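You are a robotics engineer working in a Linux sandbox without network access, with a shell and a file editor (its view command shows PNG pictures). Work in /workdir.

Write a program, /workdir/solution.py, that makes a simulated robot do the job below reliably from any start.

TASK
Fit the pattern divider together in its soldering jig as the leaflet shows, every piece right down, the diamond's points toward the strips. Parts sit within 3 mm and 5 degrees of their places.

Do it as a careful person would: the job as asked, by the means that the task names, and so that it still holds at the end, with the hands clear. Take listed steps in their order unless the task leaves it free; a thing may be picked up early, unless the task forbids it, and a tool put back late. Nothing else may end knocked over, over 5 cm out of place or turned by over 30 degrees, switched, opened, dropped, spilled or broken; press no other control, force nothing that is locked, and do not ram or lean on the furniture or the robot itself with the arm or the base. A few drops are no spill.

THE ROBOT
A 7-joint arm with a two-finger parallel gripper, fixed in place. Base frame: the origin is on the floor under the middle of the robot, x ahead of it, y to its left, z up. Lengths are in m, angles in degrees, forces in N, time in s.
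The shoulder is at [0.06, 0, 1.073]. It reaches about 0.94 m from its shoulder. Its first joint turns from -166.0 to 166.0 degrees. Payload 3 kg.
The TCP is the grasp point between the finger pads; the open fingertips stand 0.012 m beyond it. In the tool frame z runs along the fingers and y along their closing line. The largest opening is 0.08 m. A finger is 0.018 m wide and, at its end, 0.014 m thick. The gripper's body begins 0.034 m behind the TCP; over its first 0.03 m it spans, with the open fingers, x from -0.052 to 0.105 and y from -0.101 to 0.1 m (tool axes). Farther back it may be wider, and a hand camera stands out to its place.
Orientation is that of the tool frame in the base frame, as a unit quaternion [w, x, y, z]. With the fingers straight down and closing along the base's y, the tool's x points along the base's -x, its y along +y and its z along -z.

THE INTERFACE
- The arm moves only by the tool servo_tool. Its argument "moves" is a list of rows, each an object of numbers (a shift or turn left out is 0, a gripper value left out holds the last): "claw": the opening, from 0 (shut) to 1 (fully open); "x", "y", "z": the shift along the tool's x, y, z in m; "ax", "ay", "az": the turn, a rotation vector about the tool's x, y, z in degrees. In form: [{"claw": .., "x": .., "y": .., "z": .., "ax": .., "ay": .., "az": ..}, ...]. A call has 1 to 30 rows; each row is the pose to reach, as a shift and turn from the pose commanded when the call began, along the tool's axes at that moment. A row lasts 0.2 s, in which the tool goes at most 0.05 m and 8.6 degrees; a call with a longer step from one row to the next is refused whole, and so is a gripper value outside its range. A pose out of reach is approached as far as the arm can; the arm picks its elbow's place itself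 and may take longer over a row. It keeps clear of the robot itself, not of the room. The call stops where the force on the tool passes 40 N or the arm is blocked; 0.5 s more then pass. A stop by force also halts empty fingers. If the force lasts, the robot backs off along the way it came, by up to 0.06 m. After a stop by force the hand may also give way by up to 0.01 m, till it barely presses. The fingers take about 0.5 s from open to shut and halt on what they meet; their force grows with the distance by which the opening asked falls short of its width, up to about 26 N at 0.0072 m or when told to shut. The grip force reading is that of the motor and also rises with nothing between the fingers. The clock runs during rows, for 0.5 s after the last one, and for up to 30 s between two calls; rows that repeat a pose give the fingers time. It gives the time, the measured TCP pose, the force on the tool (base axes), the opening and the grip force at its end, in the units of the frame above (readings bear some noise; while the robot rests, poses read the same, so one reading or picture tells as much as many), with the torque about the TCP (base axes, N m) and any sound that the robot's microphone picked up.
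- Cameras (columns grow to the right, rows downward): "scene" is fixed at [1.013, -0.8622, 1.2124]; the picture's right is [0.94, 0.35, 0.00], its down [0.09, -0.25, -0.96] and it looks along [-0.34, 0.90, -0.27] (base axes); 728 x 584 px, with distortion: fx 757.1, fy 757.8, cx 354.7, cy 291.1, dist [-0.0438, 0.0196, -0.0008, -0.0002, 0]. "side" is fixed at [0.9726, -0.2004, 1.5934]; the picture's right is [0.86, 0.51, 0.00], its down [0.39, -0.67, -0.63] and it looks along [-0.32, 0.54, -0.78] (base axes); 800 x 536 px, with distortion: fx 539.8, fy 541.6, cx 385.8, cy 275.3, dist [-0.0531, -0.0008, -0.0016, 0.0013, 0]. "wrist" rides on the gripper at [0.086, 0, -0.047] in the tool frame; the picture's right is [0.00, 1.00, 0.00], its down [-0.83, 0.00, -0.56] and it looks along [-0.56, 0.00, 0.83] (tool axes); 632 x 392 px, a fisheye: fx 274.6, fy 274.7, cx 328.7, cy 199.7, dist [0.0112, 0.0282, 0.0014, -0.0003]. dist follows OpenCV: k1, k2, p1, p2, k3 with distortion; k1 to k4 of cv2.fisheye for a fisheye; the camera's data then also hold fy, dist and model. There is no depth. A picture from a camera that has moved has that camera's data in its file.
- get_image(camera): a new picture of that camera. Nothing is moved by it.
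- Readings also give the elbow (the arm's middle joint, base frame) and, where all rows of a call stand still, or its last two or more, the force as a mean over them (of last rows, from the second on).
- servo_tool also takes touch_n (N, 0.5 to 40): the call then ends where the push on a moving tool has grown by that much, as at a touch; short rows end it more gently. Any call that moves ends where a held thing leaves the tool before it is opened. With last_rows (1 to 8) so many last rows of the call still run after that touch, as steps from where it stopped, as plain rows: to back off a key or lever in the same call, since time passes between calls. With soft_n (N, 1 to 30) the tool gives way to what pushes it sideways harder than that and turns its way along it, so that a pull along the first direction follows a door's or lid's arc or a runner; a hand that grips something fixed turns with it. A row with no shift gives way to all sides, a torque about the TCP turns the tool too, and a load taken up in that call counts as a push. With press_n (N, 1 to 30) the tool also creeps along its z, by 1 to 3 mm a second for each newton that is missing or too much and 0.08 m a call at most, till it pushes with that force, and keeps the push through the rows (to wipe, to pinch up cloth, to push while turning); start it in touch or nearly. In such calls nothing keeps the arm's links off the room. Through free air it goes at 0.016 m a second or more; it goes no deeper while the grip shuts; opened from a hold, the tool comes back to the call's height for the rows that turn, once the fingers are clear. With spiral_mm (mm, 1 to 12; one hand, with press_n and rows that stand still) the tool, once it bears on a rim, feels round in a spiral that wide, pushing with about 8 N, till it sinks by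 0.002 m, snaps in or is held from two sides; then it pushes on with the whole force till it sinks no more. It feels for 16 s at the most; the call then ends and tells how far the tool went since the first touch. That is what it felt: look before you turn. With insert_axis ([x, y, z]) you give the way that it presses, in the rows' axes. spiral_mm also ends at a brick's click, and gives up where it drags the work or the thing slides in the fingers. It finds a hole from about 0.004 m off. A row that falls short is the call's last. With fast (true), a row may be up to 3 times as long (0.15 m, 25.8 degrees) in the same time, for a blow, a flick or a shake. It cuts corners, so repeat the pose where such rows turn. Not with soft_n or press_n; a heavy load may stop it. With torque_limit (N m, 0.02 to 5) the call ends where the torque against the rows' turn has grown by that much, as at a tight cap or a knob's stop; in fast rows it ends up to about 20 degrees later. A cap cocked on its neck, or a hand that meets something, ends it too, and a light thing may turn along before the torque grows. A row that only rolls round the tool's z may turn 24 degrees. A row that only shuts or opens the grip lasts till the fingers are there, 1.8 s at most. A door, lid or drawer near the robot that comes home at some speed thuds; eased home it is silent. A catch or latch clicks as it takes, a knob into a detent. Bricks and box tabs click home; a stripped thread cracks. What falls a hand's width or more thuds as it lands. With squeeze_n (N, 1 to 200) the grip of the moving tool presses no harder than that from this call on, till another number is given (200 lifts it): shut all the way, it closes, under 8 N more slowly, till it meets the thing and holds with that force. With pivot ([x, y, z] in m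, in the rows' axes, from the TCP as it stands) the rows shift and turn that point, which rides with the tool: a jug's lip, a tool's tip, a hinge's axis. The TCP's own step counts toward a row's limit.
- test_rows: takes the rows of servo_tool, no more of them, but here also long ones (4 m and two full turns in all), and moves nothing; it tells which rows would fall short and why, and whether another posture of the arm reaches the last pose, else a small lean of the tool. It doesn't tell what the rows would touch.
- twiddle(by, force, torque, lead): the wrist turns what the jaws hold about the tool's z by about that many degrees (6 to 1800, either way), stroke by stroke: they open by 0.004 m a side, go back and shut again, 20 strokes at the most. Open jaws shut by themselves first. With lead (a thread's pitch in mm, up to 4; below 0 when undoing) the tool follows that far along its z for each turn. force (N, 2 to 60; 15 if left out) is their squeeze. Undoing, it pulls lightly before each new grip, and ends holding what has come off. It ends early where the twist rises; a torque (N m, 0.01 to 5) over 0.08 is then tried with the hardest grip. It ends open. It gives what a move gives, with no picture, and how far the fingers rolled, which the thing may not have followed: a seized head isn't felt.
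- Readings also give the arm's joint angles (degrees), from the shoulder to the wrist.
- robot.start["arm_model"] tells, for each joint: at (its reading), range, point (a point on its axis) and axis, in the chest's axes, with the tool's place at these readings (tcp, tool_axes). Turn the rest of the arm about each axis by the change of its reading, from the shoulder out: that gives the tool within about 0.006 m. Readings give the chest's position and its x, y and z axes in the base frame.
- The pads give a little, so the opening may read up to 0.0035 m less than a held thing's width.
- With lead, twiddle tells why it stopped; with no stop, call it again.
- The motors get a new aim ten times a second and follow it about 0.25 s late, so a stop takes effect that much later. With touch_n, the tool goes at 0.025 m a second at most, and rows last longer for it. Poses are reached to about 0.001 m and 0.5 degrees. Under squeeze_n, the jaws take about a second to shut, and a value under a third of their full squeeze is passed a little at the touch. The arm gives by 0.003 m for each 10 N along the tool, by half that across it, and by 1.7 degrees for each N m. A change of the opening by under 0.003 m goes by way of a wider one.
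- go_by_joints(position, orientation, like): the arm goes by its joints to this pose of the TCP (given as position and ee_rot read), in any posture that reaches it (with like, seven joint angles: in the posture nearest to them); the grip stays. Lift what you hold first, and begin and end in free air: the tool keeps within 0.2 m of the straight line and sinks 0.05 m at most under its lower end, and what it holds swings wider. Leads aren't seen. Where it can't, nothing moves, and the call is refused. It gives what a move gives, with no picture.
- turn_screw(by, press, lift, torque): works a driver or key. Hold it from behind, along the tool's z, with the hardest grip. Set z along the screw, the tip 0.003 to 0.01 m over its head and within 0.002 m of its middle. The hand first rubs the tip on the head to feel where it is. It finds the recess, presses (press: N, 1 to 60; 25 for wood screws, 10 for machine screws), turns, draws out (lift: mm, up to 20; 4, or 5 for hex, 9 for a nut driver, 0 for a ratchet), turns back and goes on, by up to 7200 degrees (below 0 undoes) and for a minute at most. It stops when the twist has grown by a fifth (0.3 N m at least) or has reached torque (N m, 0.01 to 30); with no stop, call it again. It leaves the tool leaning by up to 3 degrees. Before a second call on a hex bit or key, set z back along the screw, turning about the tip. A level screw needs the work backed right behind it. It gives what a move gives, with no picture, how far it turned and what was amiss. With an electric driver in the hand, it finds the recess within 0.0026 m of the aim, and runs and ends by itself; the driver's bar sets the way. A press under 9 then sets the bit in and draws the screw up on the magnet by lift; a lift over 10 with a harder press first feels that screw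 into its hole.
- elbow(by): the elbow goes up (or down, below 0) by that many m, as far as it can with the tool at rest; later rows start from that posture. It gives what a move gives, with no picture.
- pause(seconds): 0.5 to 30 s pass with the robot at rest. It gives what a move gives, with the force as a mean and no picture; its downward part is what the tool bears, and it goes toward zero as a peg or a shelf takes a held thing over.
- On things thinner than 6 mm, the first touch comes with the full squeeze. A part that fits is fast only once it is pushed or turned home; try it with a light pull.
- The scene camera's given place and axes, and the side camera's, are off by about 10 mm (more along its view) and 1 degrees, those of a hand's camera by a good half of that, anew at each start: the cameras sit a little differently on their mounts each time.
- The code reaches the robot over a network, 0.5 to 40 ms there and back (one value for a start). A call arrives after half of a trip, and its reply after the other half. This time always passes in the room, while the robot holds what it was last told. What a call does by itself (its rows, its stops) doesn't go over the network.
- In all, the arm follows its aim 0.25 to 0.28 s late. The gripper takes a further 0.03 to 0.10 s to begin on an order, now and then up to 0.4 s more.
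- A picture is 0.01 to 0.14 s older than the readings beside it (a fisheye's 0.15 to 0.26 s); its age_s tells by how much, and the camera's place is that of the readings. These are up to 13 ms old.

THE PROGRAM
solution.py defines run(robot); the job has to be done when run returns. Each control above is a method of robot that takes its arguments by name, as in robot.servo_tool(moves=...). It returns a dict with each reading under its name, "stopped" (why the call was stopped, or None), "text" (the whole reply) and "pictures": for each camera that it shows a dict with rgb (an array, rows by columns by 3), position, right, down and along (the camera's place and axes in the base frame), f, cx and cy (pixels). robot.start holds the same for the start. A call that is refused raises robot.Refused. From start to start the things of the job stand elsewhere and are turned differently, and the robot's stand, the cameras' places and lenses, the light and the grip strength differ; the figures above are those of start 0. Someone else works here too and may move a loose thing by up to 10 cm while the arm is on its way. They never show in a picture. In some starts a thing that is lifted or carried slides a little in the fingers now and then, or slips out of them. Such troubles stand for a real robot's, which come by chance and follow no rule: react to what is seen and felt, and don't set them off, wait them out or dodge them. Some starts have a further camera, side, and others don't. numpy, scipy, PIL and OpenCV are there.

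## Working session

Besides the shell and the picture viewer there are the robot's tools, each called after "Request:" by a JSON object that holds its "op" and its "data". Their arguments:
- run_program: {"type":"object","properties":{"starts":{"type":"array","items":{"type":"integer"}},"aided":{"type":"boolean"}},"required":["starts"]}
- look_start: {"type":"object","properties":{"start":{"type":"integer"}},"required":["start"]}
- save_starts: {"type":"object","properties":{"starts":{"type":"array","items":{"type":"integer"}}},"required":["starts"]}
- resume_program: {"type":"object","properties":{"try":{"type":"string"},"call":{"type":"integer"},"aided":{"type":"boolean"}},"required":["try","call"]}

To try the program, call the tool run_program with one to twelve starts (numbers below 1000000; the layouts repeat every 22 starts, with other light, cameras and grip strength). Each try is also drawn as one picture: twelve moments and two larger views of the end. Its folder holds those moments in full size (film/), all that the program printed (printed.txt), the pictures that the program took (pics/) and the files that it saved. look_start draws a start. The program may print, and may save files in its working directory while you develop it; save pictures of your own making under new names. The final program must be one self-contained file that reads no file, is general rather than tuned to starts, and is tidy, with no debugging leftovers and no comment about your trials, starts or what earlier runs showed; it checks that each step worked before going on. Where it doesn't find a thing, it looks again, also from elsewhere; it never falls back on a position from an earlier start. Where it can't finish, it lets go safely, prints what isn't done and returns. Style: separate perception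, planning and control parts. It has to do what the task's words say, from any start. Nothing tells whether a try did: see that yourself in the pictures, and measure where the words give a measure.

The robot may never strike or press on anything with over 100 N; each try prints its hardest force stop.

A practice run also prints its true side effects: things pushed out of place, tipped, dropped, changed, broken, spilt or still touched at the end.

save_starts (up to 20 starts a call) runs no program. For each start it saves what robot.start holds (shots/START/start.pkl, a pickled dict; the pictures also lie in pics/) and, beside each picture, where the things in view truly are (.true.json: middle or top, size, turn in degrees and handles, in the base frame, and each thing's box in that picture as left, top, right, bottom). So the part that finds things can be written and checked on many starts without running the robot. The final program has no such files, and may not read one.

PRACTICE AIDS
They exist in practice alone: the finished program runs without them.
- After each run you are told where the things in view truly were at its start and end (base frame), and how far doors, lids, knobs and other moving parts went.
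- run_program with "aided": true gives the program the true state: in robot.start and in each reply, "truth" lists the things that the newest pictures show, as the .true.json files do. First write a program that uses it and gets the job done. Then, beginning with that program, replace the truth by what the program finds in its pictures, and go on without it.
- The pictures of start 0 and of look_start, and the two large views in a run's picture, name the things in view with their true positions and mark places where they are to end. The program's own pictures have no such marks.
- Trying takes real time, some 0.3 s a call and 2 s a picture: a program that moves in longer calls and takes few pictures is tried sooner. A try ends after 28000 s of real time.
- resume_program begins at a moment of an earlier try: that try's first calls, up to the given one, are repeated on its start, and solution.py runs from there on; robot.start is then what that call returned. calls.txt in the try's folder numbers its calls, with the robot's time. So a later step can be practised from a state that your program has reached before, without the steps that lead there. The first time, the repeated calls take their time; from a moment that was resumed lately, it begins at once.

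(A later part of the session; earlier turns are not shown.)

Request:
{"op": "run_program", "data": {"starts": [0,1,2,3,4,5,6,7,8,9,10], "aided": true}}

```text
start 0: the program ran to its end; ended at 26 s after 21 calls; force stops 0; side effects: none; picture: runs/007_start0/film.png
truly, at the start (base frame, m): soldering jig middle [0.614, 0.395, 0.765], turned 136.0 degrees; long brass strip middle [0.548, 0.647, 0.762], turned -45.0 degrees; tinned cross strip middle [0.788, 0.315, 0.762], turned 45.0 degrees; copper ring middle [0.277, 0.505, 0.76], turned -54.0 degrees; long brass strip middle [0.518, 0.617, 0.762], turned -45.0 degrees; tinned cross strip middle [0.818, 0.285, 0.762], turned 45.0 degrees; copper ring middle [0.337, 0.43, 0.758], turned -25.0 degrees; long brass strip middle [0.489, 0.588, 0.762], turned -45.0 degrees; tinned cross strip middle [0.848, 0.255, 0.762], turned 45.0 degrees; copper ring middle [0.409, 0.352, 0.757], turned 54.0 degrees; long brass strip middle [0.459, 0.558, 0.762], turned -45.0 degrees; tinned cross strip middle [0.878, 0.226, 0.762], turned 45.0 degrees; copper ring middle [0.596, 0.183, 0.76], turned -167.0 degrees; copper diamond middle [0.742, 0.141, 0.762], turned -37.0 degrees; bridge handle middle [0.85, 0.064, 0.776], turned 162.0 degrees; divider board middle [0.636, 0.382, 0.75], turned -45.0 degrees
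truly, at the end (base frame, m): soldering jig middle [0.614, 0.395, 0.765], turned 136.0 degrees; long brass strip middle [0.548, 0.647, 0.762], turned -45.0 degrees; tinned cross strip middle [0.788, 0.315, 0.762], turned 45.0 degrees; copper ring middle [0.277, 0.505, 0.76], turned -54.0 degrees; long brass strip middle [0.518, 0.617, 0.762], turned -45.0 degrees; tinned cross strip middle [0.818, 0.285, 0.762], turned 45.0 degrees; copper ring middle [0.337, 0.43, 0.758], turned -25.0 degrees; long brass strip middle [0.489, 0.588, 0.762], turned -45.0 degrees; tinned cross strip middle [0.848, 0.255, 0.762], turned 45.0 degrees; copper ring middle [0.409, 0.352, 0.757], turned 54.0 degrees; long brass strip middle [0.459, 0.558, 0.762], turned -45.0 degrees; tinned cross strip middle [0.878, 0.226, 0.762], turned 45.0 degrees; copper ring middle [0.596, 0.183, 0.76], turned -167.0 degrees; copper diamond middle [0.742, 0.141, 0.762], turned -37.0 degrees; bridge handle middle [0.85, 0.064, 0.776], turned 162.0 degrees; divider board middle [0.636, 0.382, 0.75], turned -45.0 degrees
move [0.5553 0.3531 1.0452] err mm [-2.1 -0.4 -0.9] [ 0.11  0.16 -0.02] None [23.4, 23.5, 14.8, 88.6, -5.2, 86.6, 3.7] []
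move [0.401  0.5376 0.9587] err mm [ 1.6  1.3 -2.3] [ 0.11  0.   -0.2 ] None [40.6, 36.9, 22.2, 82.3, -11.4, 83.5, 8.7] []
move [0.6794 0.1472 0.9587] err mm [-0.2 -1.4  4.6] [-0.26 -0.27 -0.1 ] None [9.5, 34.1, 5.0, 82.9, -3.1, 83.2, -0.5] []
move [0.5955 0.4132 0.889 ] err mm [ 1.4 -0.9 -4.7] [ 0.19  0.17 -0.1 ] None [37.6, 34.7, -0.1, 97.1, -0.3, 48.1, 82.2] []
move [0.6133 0.3945 0.8826] err mm [-0.1  0.2  1.8] [ 0.11 -0.07  0.43] None [24.9, 41.5, 13.6, 84.6, -9.7, 65.2, 5.8] []
move [0.6107 0.3996 0.8917] err mm [-1.7 -0.1  0.6] [-0.08  0.12 -0.68] None [20.5, 37.4, 22.3, 94.3, -34.7, 56.3, -66.4] []
move [0.6266 0.404  0.8908] err mm [ 0.2  0.3 -0.5] [-0.02 -0.19 -0.19] None [0.5, 44.5, 42.1, 94.7, -37.1, 50.2, -159.0] []

start 1: the program ran to its end; ended at 26 s after 21 calls; force stops 0; side effects: none; picture: runs/007_start1/film.png
truly, at the start (base frame, m): soldering jig middle [0.573, 0.389, 0.765], turned -45.0 degrees; long brass strip middle [0.477, 0.647, 0.762], turned -45.0 degrees; tinned cross strip middle [0.718, 0.315, 0.762], turned 45.0 degrees; copper ring middle [0.221, 0.536, 0.762], turned 180.0 degrees; long brass strip middle [0.448, 0.617, 0.762], turned -45.0 degrees; tinned cross strip middle [0.747, 0.285, 0.762], turned 45.0 degrees; copper ring middle [0.322, 0.533, 0.762], turned 128.0 degrees; long brass strip middle [0.418, 0.588, 0.762], turned -45.0 degrees; tinned cross strip middle [0.777, 0.255, 0.762], turned 45.0 degrees; copper ring middle [0.351, 0.35, 0.759], turned 47.0 degrees; long brass strip middle [0.388, 0.558, 0.762], turned -45.0 degrees; tinned cross strip middle [0.807, 0.226, 0.762], turned 45.0 degrees; copper ring middle [0.535, 0.167, 0.759], turned 107.0 degrees; copper diamond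 middle [0.692, 0.083, 0.762], turned 140.0 degrees; bridge handle middle [0.819, 0.157, 0.78], turned -45.0 degrees
truly, at the end (base frame, m): soldering jig middle [0.573, 0.389, 0.765], turned -45.0 degrees; long brass strip middle [0.477, 0.647, 0.762], turned -45.0 degrees; tinned cross strip middle [0.718, 0.315, 0.762], turned 45.0 degrees; copper ring middle [0.221, 0.536, 0.762], turned 180.0 degrees; long brass strip middle [0.448, 0.617, 0.762], turned -45.0 degrees; tinned cross strip middle [0.747, 0.285, 0.762], turned 45.0 degrees; copper ring middle [0.322, 0.533, 0.762], turned 128.0 degrees; long brass strip middle [0.418, 0.588, 0.762], turned -45.0 degrees; tinned cross strip middle [0.777, 0.255, 0.762], turned 45.0 degrees; copper ring middle [0.351, 0.35, 0.759], turned 47.0 degrees; long brass strip middle [0.388, 0.558, 0.762], turned -45.0 degrees; tinned cross strip middle [0.807, 0.226, 0.762], turned 45.0 degrees; copper ring middle [0.535, 0.167, 0.759], turned 107.0 degrees; copper diamond middle [0.692, 0.083, 0.762], turned 140.0 degrees; bridge handle middle [0.819, 0.157, 0.78], turned -45.0 degrees; divider board middle [0.566, 0.382, 0.75], turned -45.0 degrees
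move [0.5155 0.3454 1.0452] err mm [0.8 0.3 1.8] [-0.13  0.12  0.12] None [28.2, 16.6, 10.1, 97.8, -2.5, 83.8, 1.9] []
move [0.3559 0.5253 0.9587] err mm [-1.2  0.9 -0.4] [ 0.17 -0.12 -0.12] None [44.0, 29.5, 19.7, 93.3, -7.7, 79.1, 8.6] []
move [0.6456 0.1432 0.9587] err mm [ 0.3  0.1 -0.3] [-0.21 -0.06  0.05] None [13.5, 28.0, 0.6, 93.6, -1.2, 78.5, -2.6] []
move [0.5539 0.4067 0.889 ] err mm [-0.7 -1.7 -0.1] [-0.02  0.26  0.5 ] None [42.7, 28.2, -3.5, 107.5, 2.2, 44.1, 81.3] []
move [0.5723 0.3885 0.8826] err mm [ 2.1  1.3 -0.1] [ 0.29 -0.2  -0.54] None [28.6, 35.4, 10.1, 94.9, -6.9, 60.7, 3.7] []
move [0.5696 0.3935 0.8917] err mm [ 0.4 -1.1  0.5] [-0.1   0.06 -0.02] None [23.7, 31.1, 18.9, 103.9, -32.1, 51.8, -65.7] []
move [0.5854 0.3984 0.8908] err mm [ 0.3  0.6 -0.2] [ 0.08  0.1  -0.05] None [1.3, 37.2, 39.8, 104.7, -33.1, 44.7, -159.5] []

start 2: the program ran to its end; ended at 27 s after 21 calls; force stops 0; side effects: none; picture: runs/007_start2/film.png
truly, at the start (base frame, m): soldering jig middle [0.608, 0.354, 0.765], turned -45.0 degrees; long brass strip middle [0.513, 0.612, 0.762], turned -45.0 degrees; tinned cross strip middle [0.753, 0.279, 0.762], turned 45.0 degrees; copper ring middle [0.273, 0.42, 0.758], turned -110.0 degrees; long brass strip middle [0.483, 0.582, 0.762], turned -45.0 degrees; tinned cross strip middle [0.783, 0.25, 0.762], turned 45.0 degrees; copper ring middle [0.393, 0.478, 0.762], turned -134.0 degrees; long brass strip middle [0.453, 0.552, 0.762], turned -45.0 degrees; tinned cross strip middle [0.812, 0.22, 0.762], turned 45.0 degrees; copper ring middle [0.399, 0.383, 0.762], turned -135.0 degrees; long brass strip middle [0.424, 0.523, 0.762], turned -45.0 degrees; tinned cross strip middle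 [0.842, 0.19, 0.762], turned 45.0 degrees; copper ring middle [0.535, 0.21, 0.762], turned 45.0 degrees; copper diamond middle [0.636, 0.057, 0.758], turned -103.0 degrees; bridge handle middle [0.767, 0.027, 0.776], turned -52.0 degrees
truly, at the end (base frame, m): soldering jig middle [0.608, 0.354, 0.765], turned -45.0 degrees; long brass strip middle [0.513, 0.612, 0.762], turned -45.0 degrees; tinned cross strip middle [0.753, 0.279, 0.762], turned 45.0 degrees; copper ring middle [0.273, 0.42, 0.758], turned -110.0 degrees; long brass strip middle [0.483, 0.582, 0.762], turned -45.0 degrees; tinned cross strip middle [0.783, 0.25, 0.762], turned 45.0 degrees; copper ring middle [0.393, 0.478, 0.762], turned -134.0 degrees; long brass strip middle [0.453, 0.552, 0.762], turned -45.0 degrees; tinned cross strip middle [0.812, 0.22, 0.762], turned 45.0 degrees; copper ring middle [0.399, 0.383, 0.762], turned -135.0 degrees; long brass strip middle [0.424, 0.523, 0.762], turned -45.0 degrees; tinned cross strip middle [0.842, 0.19, 0.762], turned 45.0 degrees; copper ring middle [0.535, 0.21, 0.762], turned 45.0 degrees; copper diamond middle [0.636, 0.057, 0.758], turned -103.0 degrees; bridge handle middle [0.767, 0.027, 0.776], turned -52.0 degrees; divider board middle [0.601, 0.346, 0.75], turned -45.0 degrees
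move [0.5474 0.3149 1.0452] err mm [ 0.2 -1.  -0.8] [-0.25 -0.08 -0.04] None [53.9, 19.3, -24.4, 96.0, 7.1, 84.4, -5.2] []
move [0.4018 0.5062 0.9587] err mm [ 0.  -0.1  1. ] [ 0.24 -0.09 -0.13] None [67.0, 30.0, -13.7, 91.1, 7.1, 80.0, -1.6] []
move [0.662  0.1034 0.9587] err mm [ 1.2  1.1 -0.9] [-0.2  -0.2  -0.28] None [34.2, 33.2, -29.9, 90.5, 13.7, 81.0, -12.2] []
move [0.5903 0.3731 0.889 ] err mm [ 1.4 -2.   0.5] [-0.01  0.26  0.51] None [65.7, 35.1, -34.2, 103.9, 25.3, 48.6, 67.0] []
move [0.6073 0.3535 0.8826] err mm [0.5 0.3 0.4] [ 0.26  0.02 -0.17] None [49.3, 37.6, -19.6, 93.0, 13.1, 62.0, -7.8] []
move [0.6049 0.3588 0.8917] err mm [0.1 0.7 0.4] [-0.06 -0.07 -0.28] None [45.7, 31.3, -10.4, 102.7, -12.9, 48.1, -77.6] []
move [0.621  0.3624 0.8908] err mm [ 0.5 -0.1 -0.4] [ 0.04  0.03 -0.16] None [21.9, 31.4, 11.9, 104.1, -9.6, 40.4, -174.1] []

start 3: the program ran to its end; ended at 27 s after 21 calls; force stops 0; side effects: none; picture: runs/007_start3/film.png
truly, at the start (base frame, m): soldering jig middle [0.608, 0.424, 0.765], turned -45.0 degrees; long brass strip middle [0.513, 0.682, 0.762], turned -45.0 degrees; tinned cross strip middle [0.753, 0.35, 0.762], turned 45.0 degrees; copper ring middle [0.32, 0.605, 0.762], turned -10.0 degrees; long brass strip middle [0.483, 0.653, 0.762], turned -45.0 degrees; tinned cross strip middle [0.783, 0.32, 0.762], turned 45.0 degrees; copper ring middle [0.378, 0.535, 0.762], turned 118.0 degrees; long brass strip middle [0.453, 0.623, 0.762], turned -45.0 degrees; tinned cross strip middle [0.812, 0.291, 0.762], turned 45.0 degrees; copper ring middle [0.403, 0.45, 0.762], turned 31.0 degrees; long brass strip middle [0.424, 0.593, 0.762], turned -45.0 degrees; tinned cross strip middle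 [0.842, 0.261, 0.762], turned 45.0 degrees; copper ring middle [0.626, 0.174, 0.762], turned -38.0 degrees; copper diamond middle [0.713, 0.122, 0.762], turned -14.0 degrees; bridge handle middle [0.832, 0.175, 0.78], turned -33.0 degrees; divider board middle [0.601, 0.417, 0.75], turned -45.0 degrees
truly, at the end (base frame, m): soldering jig middle [0.608, 0.424, 0.765], turned -45.0 degrees; long brass strip middle [0.513, 0.682, 0.762], turned -45.0 degrees; tinned cross strip middle [0.753, 0.35, 0.762], turned 45.0 degrees; copper ring middle [0.32, 0.605, 0.762], turned -10.0 degrees; long brass strip middle [0.483, 0.653, 0.762], turned -45.0 degrees; tinned cross strip middle [0.783, 0.32, 0.762], turned 45.0 degrees; copper ring middle [0.378, 0.535, 0.762], turned 118.0 degrees; long brass strip middle [0.453, 0.623, 0.762], turned -45.0 degrees; tinned cross strip middle [0.812, 0.291, 0.762], turned 45.0 degrees; copper ring middle [0.403, 0.45, 0.762], turned 31.0 degrees; long brass strip middle [0.424, 0.593, 0.762], turned -45.0 degrees; tinned cross strip middle [0.842, 0.261, 0.762], turned 45.0 degrees; copper ring middle [0.626, 0.174, 0.762], turned -38.0 degrees; copper diamond middle [0.713, 0.122, 0.762], turned -14.0 degrees; bridge handle middle [0.832, 0.175, 0.78], turned -33.0 degrees; divider board middle [0.601, 0.417, 0.75], turned -45.0 degrees
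move [0.551  0.3799 1.0452] err mm [ 0.9  0.6 -0.1] [ 0.13 -0.2   0.02] None [32.2, 26.4, 7.0, 83.4, -2.7, 88.7, 1.7] []
move [0.3896 0.5582 0.9587] err mm [ 0.8 -0.6  1. ] [ 0.11  0.06 -0.1 ] None [48.0, 37.6, 15.3, 79.0, -8.1, 84.7, 6.2] []
move [0.683  0.1789 0.9587] err mm [-1.3  0.4 -0.4] [-0.32 -0.1  -0.08] None [16.6, 36.5, -0.6, 79.6, 0.2, 83.8, -1.9] []
move [0.5888 0.4415 0.889 ] err mm [ 1.2 -1.2  0.1] [ 0.04  0.11 -0.18] None [45.8, 36.5, -7.2, 93.7, 5.4, 50.2, 78.7] []
move [0.6073 0.4235 0.8826] err mm [-0.6  1.1 -0.2] [0.15 0.23 0.11] None [32.7, 43.4, 7.0, 80.7, -5.4, 66.2, 3.2] []
move [0.6045 0.4285 0.8917] err mm [-0.8 -0.4  0.1] [ 0.06 -0.07 -0.21] None [28.2, 38.6, 16.1, 90.7, -30.4, 56.6, -68.9] []
move [0.6203 0.4335 0.8908] err mm [ 0.5 -0.   0.4] [-0.09 -0.06 -0.02] None [7.3, 44.3, 37.2, 91.6, -33.0, 50.1, -161.6] []

start 4: the program ran to its end; ended at 27 s after 21 calls; force stops 0; side effects: none; picture: runs/007_start4/film.png
truly, at the start (base frame, m): soldering jig middle [0.638, 0.371, 0.765], turned -47.0 degrees; long brass strip middle [0.513, 0.612, 0.762], turned -45.0 degrees; tinned cross strip middle [0.753, 0.279, 0.762], turned 45.0 degrees; copper ring middle [0.247, 0.505, 0.762], turned -26.0 degrees; long brass strip middle [0.483, 0.582, 0.762], turned -45.0 degrees; tinned cross strip middle [0.783, 0.25, 0.762], turned 45.0 degrees; copper ring middle [0.298, 0.397, 0.758], turned 120.0 degrees; long brass strip middle [0.453, 0.552, 0.762], turned -45.0 degrees; tinned cross strip middle [0.812, 0.22, 0.762], turned 45.0 degrees; copper ring middle [0.399, 0.29, 0.757], turned 119.0 degrees; long brass strip middle [0.424, 0.523, 0.762], turned -45.0 degrees; tinned cross strip middle [0.842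, 0.19, 0.762], turned 45.0 degrees; copper ring middle [0.577, 0.185, 0.762], turned 92.0 degrees; copper diamond middle [0.68, 0.114, 0.762], turned -147.0 degrees; bridge handle middle [0.879, 0.122, 0.78], turned -29.0 degrees; divider board middle [0.601, 0.346, 0.75], turned -45.0 degrees
truly, at the end (base frame, m): soldering jig middle [0.638, 0.371, 0.765], turned -47.0 degrees; long brass strip middle [0.513, 0.612, 0.762], turned -45.0 degrees; tinned cross strip middle [0.753, 0.279, 0.762], turned 45.0 degrees; copper ring middle [0.247, 0.505, 0.762], turned -26.0 degrees; long brass strip middle [0.483, 0.582, 0.762], turned -45.0 degrees; tinned cross strip middle [0.783, 0.25, 0.762], turned 45.0 degrees; copper ring middle [0.298, 0.397, 0.758], turned 120.0 degrees; long brass strip middle [0.453, 0.552, 0.762], turned -45.0 degrees; tinned cross strip middle [0.812, 0.22, 0.762], turned 45.0 degrees; copper ring middle [0.399, 0.29, 0.757], turned 119.0 degrees; long brass strip middle [0.424, 0.523, 0.762], turned -45.0 degrees; tinned cross strip middle [0.842, 0.19, 0.762], turned 45.0 degrees; copper ring middle [0.577, 0.185, 0.762], turned 92.0 degrees; copper diamond middle [0.68, 0.114, 0.762], turned -147.0 degrees; bridge handle middle [0.879, 0.122, 0.78], turned -29.0 degrees; divider board middle [0.601, 0.346, 0.75], turned -45.0 degrees
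move [0.5773 0.332  1.0452] err mm [ 0.5 -0.5 -0.1] [ 0.26 -0.02  0.09] None [26.2, 24.9, 8.1, 85.7, -3.1, 87.8, 2.1] []
move [0.4322 0.5238 0.9587] err mm [-0.1 -0.2  2.1] [-0.02  0.18 -0.25] None [42.1, 36.4, 16.4, 81.1, -8.4, 83.8, 6.7] []
move [0.6912 0.1203 0.9587] err mm [ 0.5 -1.5 -2.4] [-0.08 -0.17  0.24] None [11.0, 35.7, -0.3, 81.3, -0.3, 83.1, -1.7] []
move [0.6204 0.3901 0.889 ] err mm [-0.1 -0.1  1.6] [ 0.05  0.1  -0.17] None [38.8, 35.2, -4.6, 95.4, 3.4, 49.6, 80.0] []
move [0.6373 0.3705 0.8826] err mm [ 0.   0.6 -0.9] [ 0.02  0.08 -0.07] None [25.7, 42.4, 9.2, 82.8, -6.8, 65.3, 3.7] []
move [0.6349 0.3758 0.8917] err mm [ 0.1 -0.2 -0.3] [-0.1  -0.02  0.06] None [21.4, 38.0, 18.0, 92.2, -31.6, 56.2, -67.8] []
move [0.6511 0.3794 0.8908] err mm [-0.3  1.1  0.9] [-0.06 -0.12  0.14] None [0.8, 43.9, 38.8, 93.1, -34.1, 50.0, -160.6] []

start 5: the program ran to its end; ended at 25 s after 21 calls; force stops 0; side effects: none; picture: runs/007_start5/film.png
truly, at the start (base frame, m): soldering jig middle [0.608, 0.424, 0.765], turned -45.0 degrees; long brass strip middle [0.513, 0.682, 0.762], turned -45.0 degrees; tinned cross strip middle [0.753, 0.35, 0.762], turned 45.0 degrees; copper ring middle [0.223, 0.571, 0.758], turned -102.0 degrees; long brass strip middle [0.483, 0.653, 0.762], turned -45.0 degrees; tinned cross strip middle [0.783, 0.32, 0.762], turned 45.0 degrees; copper ring middle [0.335, 0.529, 0.762], turned -112.0 degrees; long brass strip middle [0.453, 0.623, 0.762], turned -45.0 degrees; tinned cross strip middle [0.812, 0.291, 0.762], turned 45.0 degrees; copper ring middle [0.353, 0.417, 0.758], turned 108.0 degrees; long brass strip middle [0.424, 0.593, 0.762], turned -45.0 degrees; tinned cross strip middle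 [0.842, 0.261, 0.762], turned 45.0 degrees; copper ring middle [0.625, 0.185, 0.762], turned 75.0 degrees; copper diamond middle [0.722, 0.193, 0.762], turned -106.0 degrees; bridge handle middle [0.811, 0.104, 0.776], turned -19.0 degrees; divider board middle [0.601, 0.417, 0.75], turned -45.0 degrees
truly, at the end (base frame, m): soldering jig middle [0.608, 0.424, 0.765], turned -45.0 degrees; long brass strip middle [0.513, 0.682, 0.762], turned -45.0 degrees; tinned cross strip middle [0.753, 0.35, 0.762], turned 45.0 degrees; copper ring middle [0.223, 0.571, 0.758], turned -102.0 degrees; long brass strip middle [0.483, 0.653, 0.762], turned -45.0 degrees; tinned cross strip middle [0.783, 0.32, 0.762], turned 45.0 degrees; copper ring middle [0.335, 0.529, 0.762], turned -112.0 degrees; long brass strip middle [0.453, 0.623, 0.762], turned -45.0 degrees; tinned cross strip middle [0.812, 0.291, 0.762], turned 45.0 degrees; copper ring middle [0.353, 0.417, 0.758], turned 108.0 degrees; long brass strip middle [0.424, 0.593, 0.762], turned -45.0 degrees; tinned cross strip middle [0.842, 0.261, 0.762], turned 45.0 degrees; copper ring middle [0.625, 0.185, 0.762], turned 75.0 degrees; copper diamond middle [0.722, 0.193, 0.762], turned -106.0 degrees; bridge handle middle [0.811, 0.104, 0.776], turned -19.0 degrees; divider board middle [0.601, 0.417, 0.75], turned -45.0 degrees
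move [0.551  0.3799 1.0452] err mm [ 0.8 -0.7 -0.1] [-0.03  0.1  -0.32] None [36.0, 25.8, 2.1, 84.0, -0.9, 88.1, 0.1] []
move [0.3896 0.5582 0.9587] err mm [-0.3  1.8  0.8] [0.08 0.19 0.14] None [51.3, 37.4, 11.1, 78.7, -5.6, 84.5, 5.3] []
move [0.683  0.1789 0.9587] err mm [ 0.8 -2.3 -0.2] [-0.05 -0.29 -0.  ] None [21.0, 37.2, -6.9, 78.8, 3.3, 84.6, -3.9] []
move [0.5888 0.4415 0.889 ] err mm [-0.1  0.1  0.1] [0.26 0.02 0.44] None [49.0, 36.9, -10.8, 93.3, 8.1, 50.8, 77.9] []
move [0.6073 0.4235 0.8826] err mm [ 0.7  2.  -0.5] [-0.37  0.29 -0.08] None [36.1, 43.3, 2.3, 80.5, -1.6, 65.7, 0.8] []
move [0.6045 0.4285 0.8917] err mm [ 1.5  0.4 -0.2] [ 0.39 -0.24 -0.43] None [31.8, 38.6, 11.6, 90.0, -27.1, 56.3, -71.1] []
move [0.6203 0.4335 0.8908] err mm [-1.  -0.2  1.1] [ 0.14  0.38 -0.21] None [10.0, 42.5, 33.6, 92.4, -29.9, 48.7, -163.2] []

start 6: the program ran to its end; ended at 26 s after 21 calls; force stops 0; side effects: none; picture: runs/007_start6/film.png
truly, at the start (base frame, m): soldering jig middle [0.602, 0.448, 0.765], turned 39.0 degrees; long brass strip middle [0.477, 0.718, 0.762], turned -45.0 degrees; tinned cross strip middle [0.718, 0.385, 0.762], turned 45.0 degrees; copper ring middle [0.247, 0.628, 0.762], turned 74.0 degrees; long brass strip middle [0.448, 0.688, 0.762], turned -45.0 degrees; tinned cross strip middle [0.747, 0.356, 0.762], turned 45.0 degrees; copper ring middle [0.355, 0.571, 0.762], turned 153.0 degrees; long brass strip middle [0.418, 0.658, 0.762], turned -45.0 degrees; tinned cross strip middle [0.777, 0.326, 0.762], turned 45.0 degrees; copper ring middle [0.338, 0.431, 0.758], turned -54.0 degrees; long brass strip middle [0.388, 0.629, 0.762], turned -45.0 degrees; tinned cross strip middle [0.807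, 0.296, 0.762], turned 45.0 degrees; copper ring middle [0.579, 0.193, 0.759], turned 110.0 degrees; copper diamond middle [0.695, 0.248, 0.762], turned -129.0 degrees; bridge handle middle [0.819, 0.228, 0.78], turned -45.0 degrees; divider board middle [0.566, 0.453, 0.75], turned -45.0 degrees
truly, at the end (base frame, m): soldering jig middle [0.602, 0.448, 0.765], turned 39.0 degrees; long brass strip middle [0.477, 0.718, 0.762], turned -45.0 degrees; tinned cross strip middle [0.718, 0.385, 0.762], turned 45.0 degrees; copper ring middle [0.247, 0.628, 0.762], turned 74.0 degrees; long brass strip middle [0.448, 0.688, 0.762], turned -45.0 degrees; tinned cross strip middle [0.747, 0.356, 0.762], turned 45.0 degrees; copper ring middle [0.355, 0.571, 0.762], turned 153.0 degrees; long brass strip middle [0.418, 0.658, 0.762], turned -45.0 degrees; tinned cross strip middle [0.777, 0.326, 0.762], turned 45.0 degrees; copper ring middle [0.338, 0.431, 0.758], turned -54.0 degrees; long brass strip middle [0.388, 0.629, 0.762], turned -45.0 degrees; tinned cross strip middle [0.807, 0.296, 0.762], turned 45.0 degrees; copper ring middle [0.579, 0.193, 0.759], turned 110.0 degrees; copper diamond middle [0.695, 0.248, 0.762], turned -129.0 degrees; bridge handle middle [0.819, 0.228, 0.78], turned -45.0 degrees; divider board middle [0.566, 0.453, 0.75], turned -45.0 degrees
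move [0.5464 0.402  1.0452] err mm [ 1.5 -0.5  0.4] [-0.05  0.12 -0.09] None [45.8, 28.2, -8.3, 80.5, 3.4, 89.4, -2.4] []
move [0.3794 0.575  0.9587] err mm [-2.2 -0.6  1.2] [ 0.28 -0.17 -0.27] None [61.3, 38.7, -0.4, 75.7, 0.6, 85.9, 0.9] []
move [0.6849 0.2054 0.9587] err mm [ 0.8  1.4 -0.7] [-0.53 -0.09 -0.1 ] None [29.6, 40.1, -16.0, 75.3, 9.3, 85.9, -6.6] []
move [0.5822 0.4649 0.889 ] err mm [-0.2  0.3 -3.1] [ 0.43 -0.16  0.29] None [59.4, 40.7, -21.7, 89.7, 17.2, 53.3, 72.8] []
move [0.6013 0.4474 0.8826] err mm [ 1.1 -0.8  2. ] [-0.08  0.33 -0.22] None [45.1, 45.3, -7.6, 77.1, 5.6, 67.8, -3.1] []
move [0.5984 0.4524 0.8917] err mm [ 0.1 -0.5 -1.3] [ 0.25  0.12 -0.13] None [42.5, 39.5, 0.7, 88.1, -19.2, 55.1, -75.2] []
move [0.614  0.4579 0.8908] err mm [-0.7 -0.3  0.9] [-0.34 -0.12 -0.25] None [20.2, 41.5, 23.6, 89.7, -20.3, 47.8, -168.9] []

start 7: the program ran to its end; ended at 26 s after 21 calls; force stops 0; side effects: none; picture: runs/007_start7/film.png
truly, at the start (base frame, m): soldering jig middle [0.573, 0.389, 0.765], turned -45.0 degrees; long brass strip middle [0.477, 0.647, 0.762], turned -45.0 degrees; tinned cross strip middle [0.718, 0.315, 0.762], turned 45.0 degrees; copper ring middle [0.199, 0.613, 0.753], turned -106.0 degrees; long brass strip middle [0.448, 0.617, 0.762], turned -45.0 degrees; tinned cross strip middle [0.747, 0.285, 0.762], turned 45.0 degrees; copper ring middle [0.235, 0.5, 0.762], turned -35.0 degrees; long brass strip middle [0.418, 0.588, 0.762], turned -45.0 degrees; tinned cross strip middle [0.777, 0.255, 0.762], turned 45.0 degrees; copper ring middle [0.29, 0.4, 0.757], turned -110.0 degrees; long brass strip middle [0.388, 0.558, 0.762], turned -45.0 degrees; tinned cross strip middle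 [0.807, 0.226, 0.762], turned 45.0 degrees; copper ring middle [0.544, 0.153, 0.758], turned 131.0 degrees; copper diamond middle [0.596, 0.105, 0.759], turned -9.0 degrees; bridge handle middle [0.738, 0.057, 0.776], turned -25.0 degrees
truly, at the end (base frame, m): soldering jig middle [0.573, 0.389, 0.765], turned -45.0 degrees; long brass strip middle [0.477, 0.647, 0.762], turned -45.0 degrees; tinned cross strip middle [0.718, 0.315, 0.762], turned 45.0 degrees; copper ring middle [0.199, 0.613, 0.753], turned -106.0 degrees; long brass strip middle [0.448, 0.617, 0.762], turned -45.0 degrees; tinned cross strip middle [0.747, 0.285, 0.762], turned 45.0 degrees; copper ring middle [0.235, 0.5, 0.762], turned -35.0 degrees; long brass strip middle [0.418, 0.588, 0.762], turned -45.0 degrees; tinned cross strip middle [0.777, 0.255, 0.762], turned 45.0 degrees; copper ring middle [0.29, 0.4, 0.757], turned -110.0 degrees; long brass strip middle [0.388, 0.558, 0.762], turned -45.0 degrees; tinned cross strip middle [0.807, 0.226, 0.762], turned 45.0 degrees; copper ring middle [0.544, 0.153, 0.758], turned 131.0 degrees; copper diamond middle [0.596, 0.105, 0.759], turned -9.0 degrees; bridge handle middle [0.738, 0.057, 0.776], turned -25.0 degrees; divider board middle [0.566, 0.382, 0.75], turned -45.0 degrees
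move [0.5155 0.3454 1.0452] err mm [-1.6 -1.4  0.5] [ 0.06 -0.21 -0.16] None [22.4, 16.8, 16.6, 98.2, -4.2, 83.9, 2.8] []
move [0.3559 0.5253 0.9587] err mm [ 0.8  0.2 -0.6] [0.28 0.22 0.08] None [39.4, 30.3, 25.1, 93.3, -10.5, 79.3, 10.6] []
move [0.6456 0.1432 0.9587] err mm [ 2.3  1.2 -1.3] [-0.14 -0.18 -0.32] None [9.1, 28.6, 6.0, 92.9, -3.7, 78.8, -1.3] []
move [0.5539 0.4067 0.889 ] err mm [ 3.6  1.4 -0.4] [0.4  0.09 0.71] None [37.1, 29.1, 2.5, 105.9, -2.2, 45.1, 84.3] []
move [0.5723 0.3885 0.8826] err mm [-0.9 -0.8  1.2] [-0.33 -0.04 -0.04] None [23.3, 35.0, 16.1, 96.5, -10.2, 59.9, 6.1] []
move [0.5696 0.3935 0.8917] err mm [-0.3 -0.5  0.3] [ 0.39  0.18 -0.36] None [19.2, 32.2, 24.3, 103.4, -35.8, 53.5, -63.9] []
move [0.5854 0.3984 0.8908] err mm [-0.1  1.2 -0.1] [-0.18 -0.22 -0.07] None [-2.4, 39.5, 44.4, 104.1, -37.0, 46.3, -157.6] []

start 8: the program ran to its end; ended at 25 s after 21 calls; force stops 0; side effects: none; picture: runs/007_start8/film.png
truly, at the start (base frame, m): soldering jig middle [0.581, 0.353, 0.765], turned 37.0 degrees; long brass strip middle [0.513, 0.612, 0.762], turned -45.0 degrees; tinned cross strip middle [0.753, 0.279, 0.762], turned 45.0 degrees; copper ring middle [0.25, 0.499, 0.762], turned -170.0 degrees; long brass strip middle [0.483, 0.582, 0.762], turned -45.0 degrees; tinned cross strip middle [0.783, 0.25, 0.762], turned 45.0 degrees; copper ring middle [0.381, 0.465, 0.762], turned -150.0 degrees; long brass strip middle [0.453, 0.552, 0.762], turned -45.0 degrees; tinned cross strip middle [0.812, 0.22, 0.762], turned 45.0 degrees; copper ring middle [0.343, 0.353, 0.758], turned 26.0 degrees; long brass strip middle [0.424, 0.523, 0.762], turned -45.0 degrees; tinned cross strip middle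 [0.842, 0.19, 0.762], turned 45.0 degrees; copper ring middle [0.653, 0.103, 0.762], turned 151.0 degrees; copper diamond middle [0.7, 0.052, 0.762], turned 31.0 degrees; bridge handle middle [0.885, 0.148, 0.78], turned -28.0 degrees; divider board middle [0.601, 0.346, 0.75], turned -45.0 degrees
truly, at the end (base frame, m): soldering jig middle [0.581, 0.353, 0.765], turned 37.0 degrees; long brass strip middle [0.513, 0.612, 0.762], turned -45.0 degrees; tinned cross strip middle [0.753, 0.279, 0.762], turned 45.0 degrees; copper ring middle [0.25, 0.499, 0.762], turned -170.0 degrees; long brass strip middle [0.483, 0.582, 0.762], turned -45.0 degrees; tinned cross strip middle [0.783, 0.25, 0.762], turned 45.0 degrees; copper ring middle [0.381, 0.465, 0.762], turned -150.0 degrees; long brass strip middle [0.453, 0.552, 0.762], turned -45.0 degrees; tinned cross strip middle [0.812, 0.22, 0.762], turned 45.0 degrees; copper ring middle [0.343, 0.353, 0.758], turned 26.0 degrees; long brass strip middle [0.424, 0.523, 0.762], turned -45.0 degrees; tinned cross strip middle [0.842, 0.19, 0.762], turned 45.0 degrees; copper ring middle [0.653, 0.103, 0.762], turned 151.0 degrees; copper diamond middle [0.7, 0.052, 0.762], turned 31.0 degrees; bridge handle middle [0.885, 0.148, 0.78], turned -28.0 degrees; divider board middle [0.601, 0.346, 0.75], turned -45.0 degrees
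move [0.5213 0.3125 1.0452] err mm [-1.1 -1.2  0.5] [-0.01  0.06 -0.04] None [33.4, 13.4, 0.7, 102.2, -0.2, 82.3, 0.1] []
move [0.3715 0.5006 0.9587] err mm [2.4 0.7 0.4] [ 0.19 -0.08  0.1 ] None [47.4, 26.4, 11.9, 96.6, -3.6, 77.7, 6.4] []
move [0.6404 0.1037 0.9587] err mm [0.8 2.1 0.5] [-0.06  0.02 -0.11] None [19.4, 26.0, -10.2, 97.0, 2.9, 77.3, -6.0] []
move [0.5629 0.3717 0.889 ] err mm [-1.2  0.6 -0.9] [-0.04 -0.11  0.53] None [46.1, 26.8, -10.1, 110.4, 6.7, 43.4, 78.6] []
move [0.5803 0.3525 0.8826] err mm [ 1.4 -0.6 -0.6] [ 0.22  0.09 -0.48] None [30.9, 32.2, 3.6, 99.8, -2.6, 58.1, 1.2] []
move [0.5778 0.3577 0.8917] err mm [ 0.9 -0.8 -0.3] [-0.07  0.13 -0.08] None [27.6, 28.0, 10.7, 107.8, -27.1, 48.5, -68.2] []
move [0.5939 0.3617 0.8908] err mm [ 0.2 -0.6  0.5] [ 0.16 -0.15 -0.46] None [3.3, 32.2, 33.0, 108.8, -25.8, 41.2, -164.1] []

start 9: the program ran to its end; ended at 28 s after 21 calls; force stops 0; side effects: none; picture: runs/007_start9/film.png
truly, at the start (base frame, m): soldering jig middle [0.617, 0.375, 0.765], turned 126.0 degrees; long brass strip middle [0.513, 0.612, 0.762], turned -45.0 degrees; tinned cross strip middle [0.753, 0.279, 0.762], turned 45.0 degrees; copper ring middle [0.238, 0.5, 0.76], turned -55.0 degrees; long brass strip middle [0.483, 0.582, 0.762], turned -45.0 degrees; tinned cross strip middle [0.783, 0.25, 0.762], turned 45.0 degrees; copper ring middle [0.339, 0.388, 0.762], turned 154.0 degrees; long brass strip middle [0.453, 0.552, 0.762], turned -45.0 degrees; tinned cross strip middle [0.812, 0.22, 0.762], turned 45.0 degrees; copper ring middle [0.385, 0.317, 0.759], turned -119.0 degrees; long brass strip middle [0.424, 0.523, 0.762], turned -45.0 degrees; tinned cross strip middle [0.842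, 0.19, 0.762], turned 45.0 degrees; copper ring middle [0.588, 0.139, 0.762], turned 108.0 degrees; copper diamond middle [0.726, 0.045, 0.762], turned -142.0 degrees; bridge handle middle [0.854, 0.122, 0.78], turned -45.0 degrees
truly, at the end (base frame, m): soldering jig middle [0.617, 0.375, 0.765], turned 126.0 degrees; long brass strip middle [0.513, 0.612, 0.762], turned -45.0 degrees; tinned cross strip middle [0.753, 0.279, 0.762], turned 45.0 degrees; copper ring middle [0.238, 0.5, 0.76], turned -55.0 degrees; long brass strip middle [0.483, 0.582, 0.762], turned -45.0 degrees; tinned cross strip middle [0.783, 0.25, 0.762], turned 45.0 degrees; copper ring middle [0.339, 0.388, 0.762], turned 154.0 degrees; long brass strip middle [0.453, 0.552, 0.762], turned -45.0 degrees; tinned cross strip middle [0.812, 0.22, 0.762], turned 45.0 degrees; copper ring middle [0.385, 0.317, 0.759], turned -119.0 degrees; long brass strip middle [0.424, 0.523, 0.762], turned -45.0 degrees; tinned cross strip middle [0.842, 0.19, 0.762], turned 45.0 degrees; copper ring middle [0.588, 0.139, 0.762], turned 108.0 degrees; copper diamond middle [0.726, 0.045, 0.762], turned -142.0 degrees; bridge handle middle [0.854, 0.122, 0.78], turned -45.0 degrees; divider board middle [0.601, 0.346, 0.75], turned -45.0 degrees
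move [0.5572 0.3347 1.0452] err mm [-0.2 -0.3 -0.5] [-0.33 -0.18 -0.4 ] None [52.1, 22.8, -21.8, 90.6, 7.4, 86.2, -5.6] []
move [0.4079 0.5233 0.9587] err mm [2.4 1.2 0.8] [0.19 0.1  0.42] None [65.3, 33.7, -11.8, 84.9, 6.6, 82.3, -1.3] []
move [0.6757 0.1255 0.9587] err mm [1.7 1.8 0.9] [-0.26 -0.34 -0.34] None [32.6, 36.2, -27.0, 84.5, 13.5, 83.5, -11.0] []
move [0.599  0.3937 0.889 ] err mm [ 0.9 -3.7 -1.5] [0.03 0.36 0.11] None [64.0, 37.5, -32.3, 99.4, 24.7, 50.1, 67.2] []
move [0.6163 0.3745 0.8826] err mm [-1.3  3.1 -0.1] [0.31 0.02 0.08] None [48.3, 40.8, -17.7, 87.1, 12.5, 64.4, -6.6] []
move [0.6138 0.3797 0.8917] err mm [-0.3 -0.3  0.3] [ 0.02  0.09 -0.08] None [44.9, 34.0, -8.7, 97.9, -13.2, 50.0, -77.7] []
move [0.6299 0.3837 0.8908] err mm [ 0.8  0.6 -0.6] [ 0.01 -0.08 -0.27] None [20.1, 35.0, 15.7, 98.7, -12.9, 43.0, -172.5] []

start 10: the program ran to its end; ended at 26 s after 21 calls; force stops 0; side effects: none; picture: runs/007_start10/film.png
truly, at the start (base frame, m): soldering jig middle [0.537, 0.424, 0.765], turned -45.0 degrees; long brass strip middle [0.442, 0.682, 0.762], turned -45.0 degrees; tinned cross strip middle [0.682, 0.35, 0.762], turned 45.0 degrees; copper ring middle [0.146, 0.566, 0.758], turned 102.0 degrees; long brass strip middle [0.412, 0.653, 0.762], turned -45.0 degrees; tinned cross strip middle [0.712, 0.32, 0.762], turned 45.0 degrees; copper ring middle [0.262, 0.493, 0.762], turned 179.0 degrees; long brass strip middle [0.383, 0.623, 0.762], turned -45.0 degrees; tinned cross strip middle [0.742, 0.291, 0.762], turned 45.0 degrees; copper ring middle [0.336, 0.404, 0.762], turned 16.0 degrees; long brass strip middle [0.353, 0.593, 0.762], turned -45.0 degrees; tinned cross strip middle [0.771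, 0.261, 0.762], turned 45.0 degrees; copper ring middle [0.517, 0.188, 0.759], turned 153.0 degrees; copper diamond middle [0.64, 0.093, 0.762], turned 8.0 degrees; bridge handle middle [0.836, 0.255, 0.776], turned -53.0 degrees; divider board middle [0.53, 0.417, 0.75], turned -45.0 degrees
truly, at the end (base frame, m): soldering jig middle [0.537, 0.424, 0.765], turned -45.0 degrees; long brass strip middle [0.442, 0.682, 0.762], turned -45.0 degrees; tinned cross strip middle [0.682, 0.35, 0.762], turned 45.0 degrees; copper ring middle [0.146, 0.566, 0.758], turned 102.0 degrees; long brass strip middle [0.412, 0.653, 0.762], turned -45.0 degrees; tinned cross strip middle [0.712, 0.32, 0.762], turned 45.0 degrees; copper ring middle [0.262, 0.493, 0.762], turned 179.0 degrees; long brass strip middle [0.383, 0.623, 0.762], turned -45.0 degrees; tinned cross strip middle [0.742, 0.291, 0.762], turned 45.0 degrees; copper ring middle [0.336, 0.404, 0.762], turned 16.0 degrees; long brass strip middle [0.353, 0.593, 0.762], turned -45.0 degrees; tinned cross strip middle [0.771, 0.261, 0.762], turned 45.0 degrees; copper ring middle [0.517, 0.188, 0.759], turned 153.0 degrees; copper diamond middle [0.64, 0.093, 0.762], turned 8.0 degrees; bridge handle middle [0.836, 0.255, 0.776], turned -53.0 degrees; divider board middle [0.53, 0.417, 0.75], turned -45.0 degrees
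move [0.4831 0.3761 1.0452] err mm [ 0.5 -1.  -1.7] [-0.07 -0.15 -0.35] None [47.5, 15.5, -6.7, 99.6, 1.6, 83.0, -1.7] []
move [0.31   0.543  0.9587] err mm [-1.3  0.6 -0.8] [0.15 0.26 0.17] None [62.8, 27.0, 2.8, 95.2, -0.2, 77.8, 4.1] []
move [0.6285 0.1846 0.9587] err mm [2.1 3.4 1.2] [ 0.08 -0.27 -0.14] None [32.9, 28.7, -17.1, 93.8, 6.3, 79.1, -7.8] []
move [0.5166 0.4401 0.889 ] err mm [-0.4  1.7  0.3] [-0.14  0.29  0.17] None [61.7, 29.1, -18.9, 108.1, 12.9, 44.5, 74.3] []
move [0.5364 0.4234 0.8826] err mm [ 1.  -2.2  0. ] [-0.24 -0.41 -0.33] None [44.7, 33.4, -4.0, 97.8, 3.0, 59.0, -2.5] []
move [0.5332 0.4282 0.8917] err mm [-0.3  0.1  0. ] [ 0.37  0.32 -0.25] None [41.9, 28.8, 3.6, 105.9, -23.2, 48.6, -70.8] []
move [0.5486 0.4343 0.8908] err mm [ 0.5 -0.2  0.6] [-0.17 -0.04  0.11] None [18.0, 31.3, 25.3, 107.3, -19.7, 40.3, -167.4] []
```

```bash
cd /workdir; python3 - <<'E'
import pickle,numpy as np,cv2
ims=[]
for i in range(11):
    S=pickle.load(open(f'runs/007_start{i}/survey.pkl','rb'))
    im=S['views'][0]['pic']['rgb'][...,::-1].copy(); cv2.putText(im,str(i),(5,25),0,1,(0,255,0),2); ims.append(im)
ims.append(S['views'][2]['pic']['rgb'][...,::-1])
cv2.imwrite('v/a.png',np.vstack([np.hstack(ims[i*3:i*3+3]) for i in range(4)]))
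E
```

```text
(no output)
```

View /workdir/v/a.png

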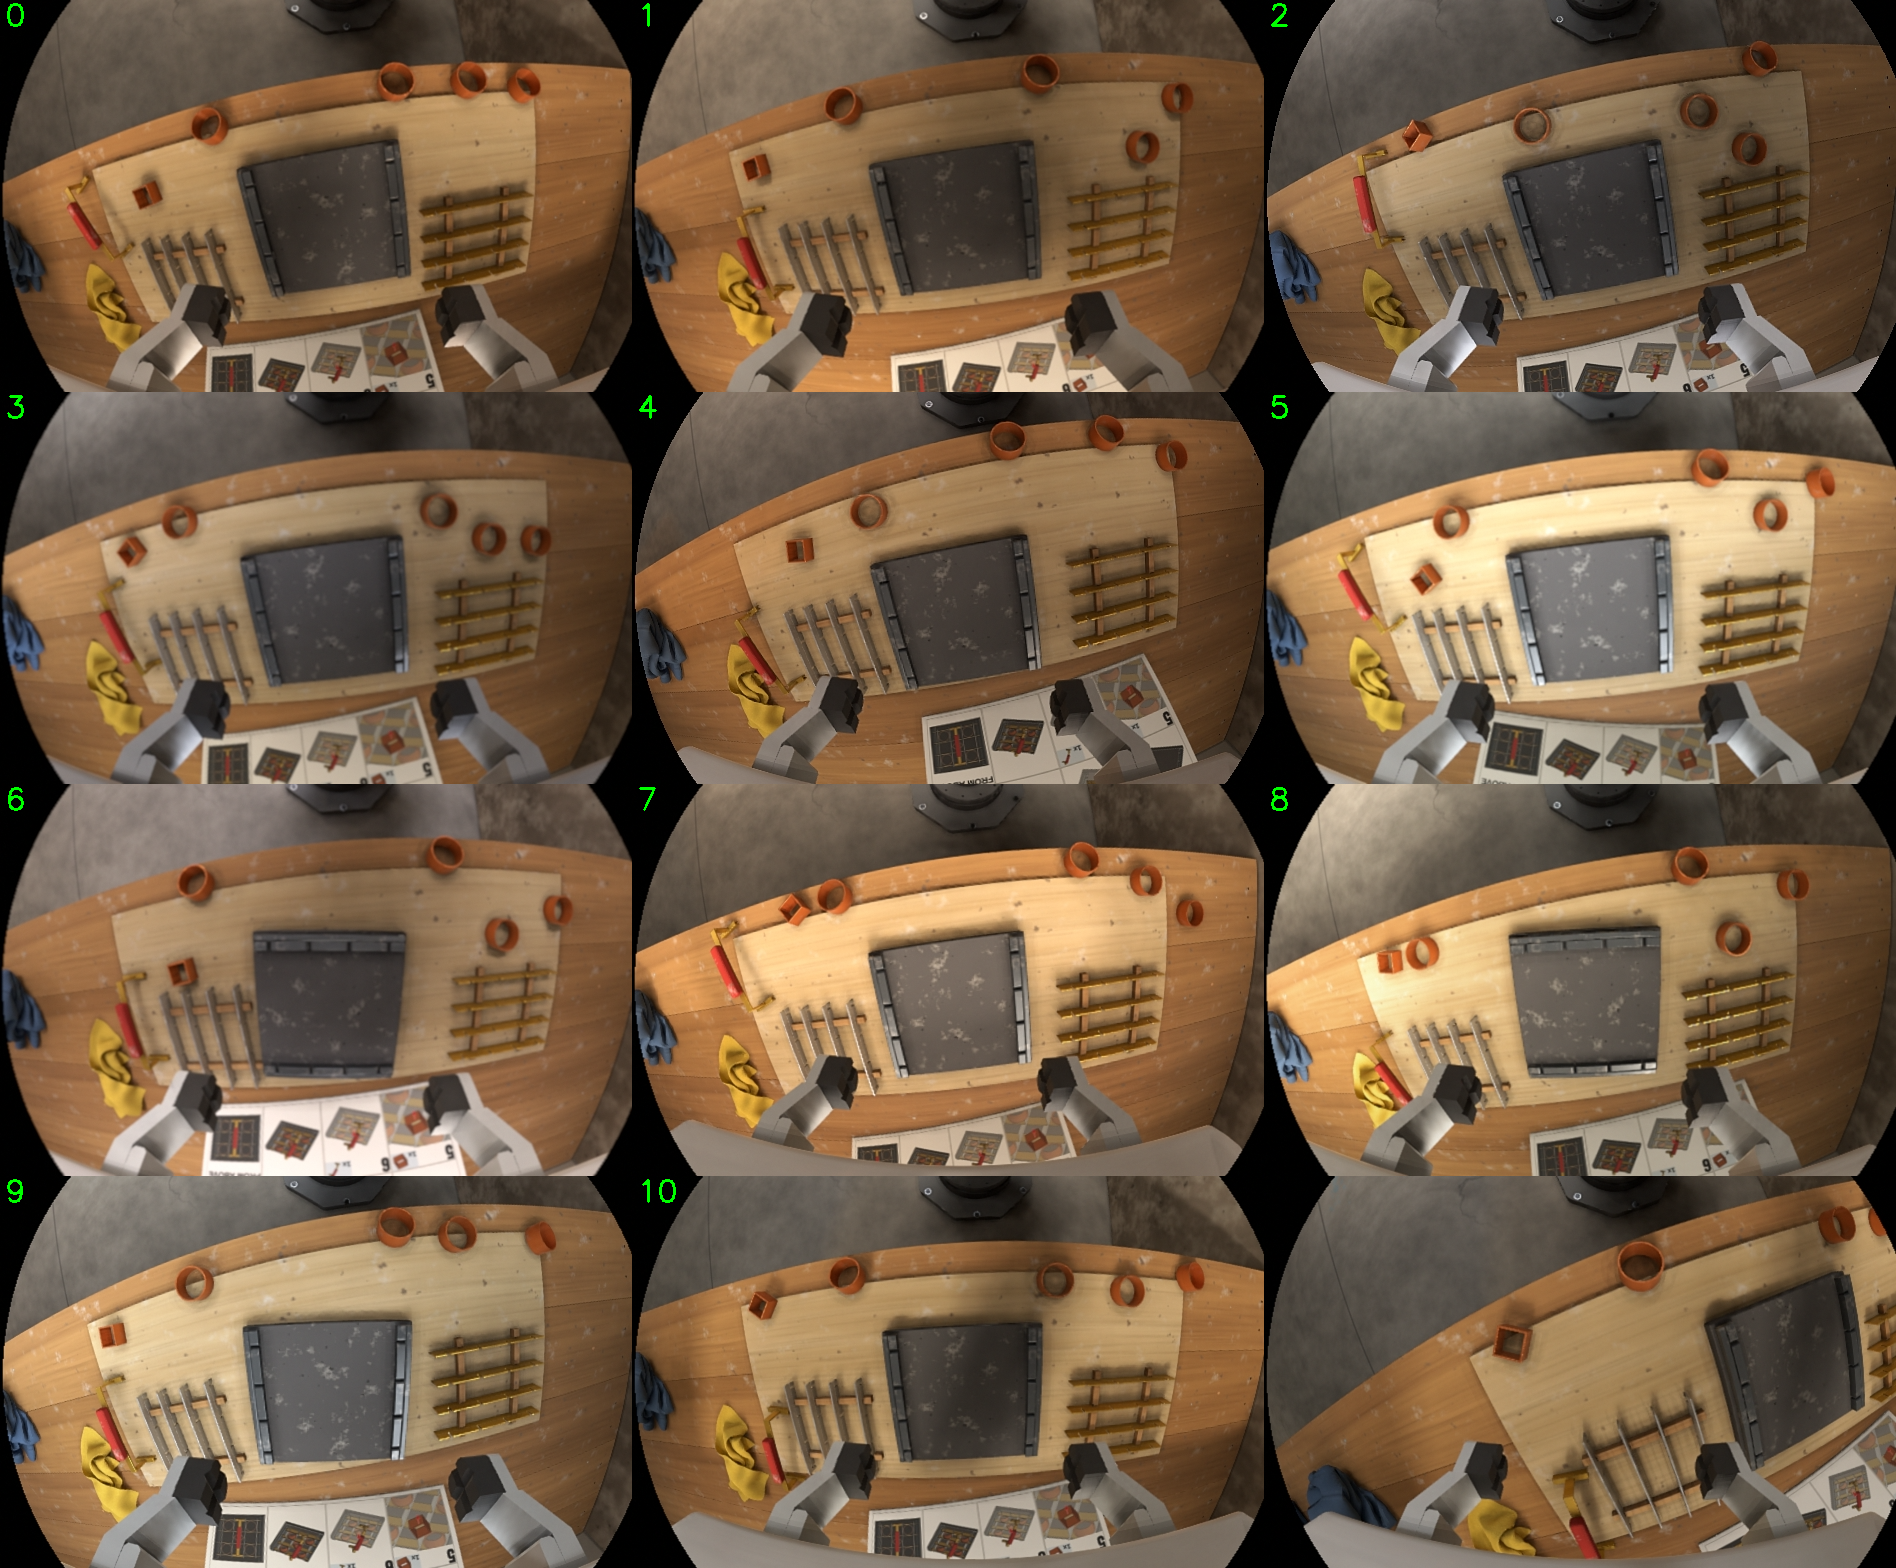

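```bash
cd /workdir; python3 - <<'E'
import pickle,numpy as np,cv2
rows=[]
for i,v in ((6,0),(7,0),(8,2),(10,1),(2,2)):
    S=pickle.load(open(f'runs/007_start{i}/survey.pkl','rb'))
    im=S['views'][v]['pic']['rgb']; f=np.log(cv2.GaussianBlur(im.astype('f4'),(0,0),0.7)+6)
    a=f[...,0]-f[...,1]; b=f[...,1]-f[...,2]
    cm=lambda x,lo,hi: cv2.applyColorMap(np.clip((x-lo)/(hi-lo)*255,0,255).astype('u1'),cv2.COLORMAP_TURBO)
    rows.append(np.hstack([im[...,::-1],cm(a,0,1.2),cm(b,0,1.8)])[:340])
cv2.imwrite('v/a.png',np.vstack(rows))
E
```

```text
(no output)
```

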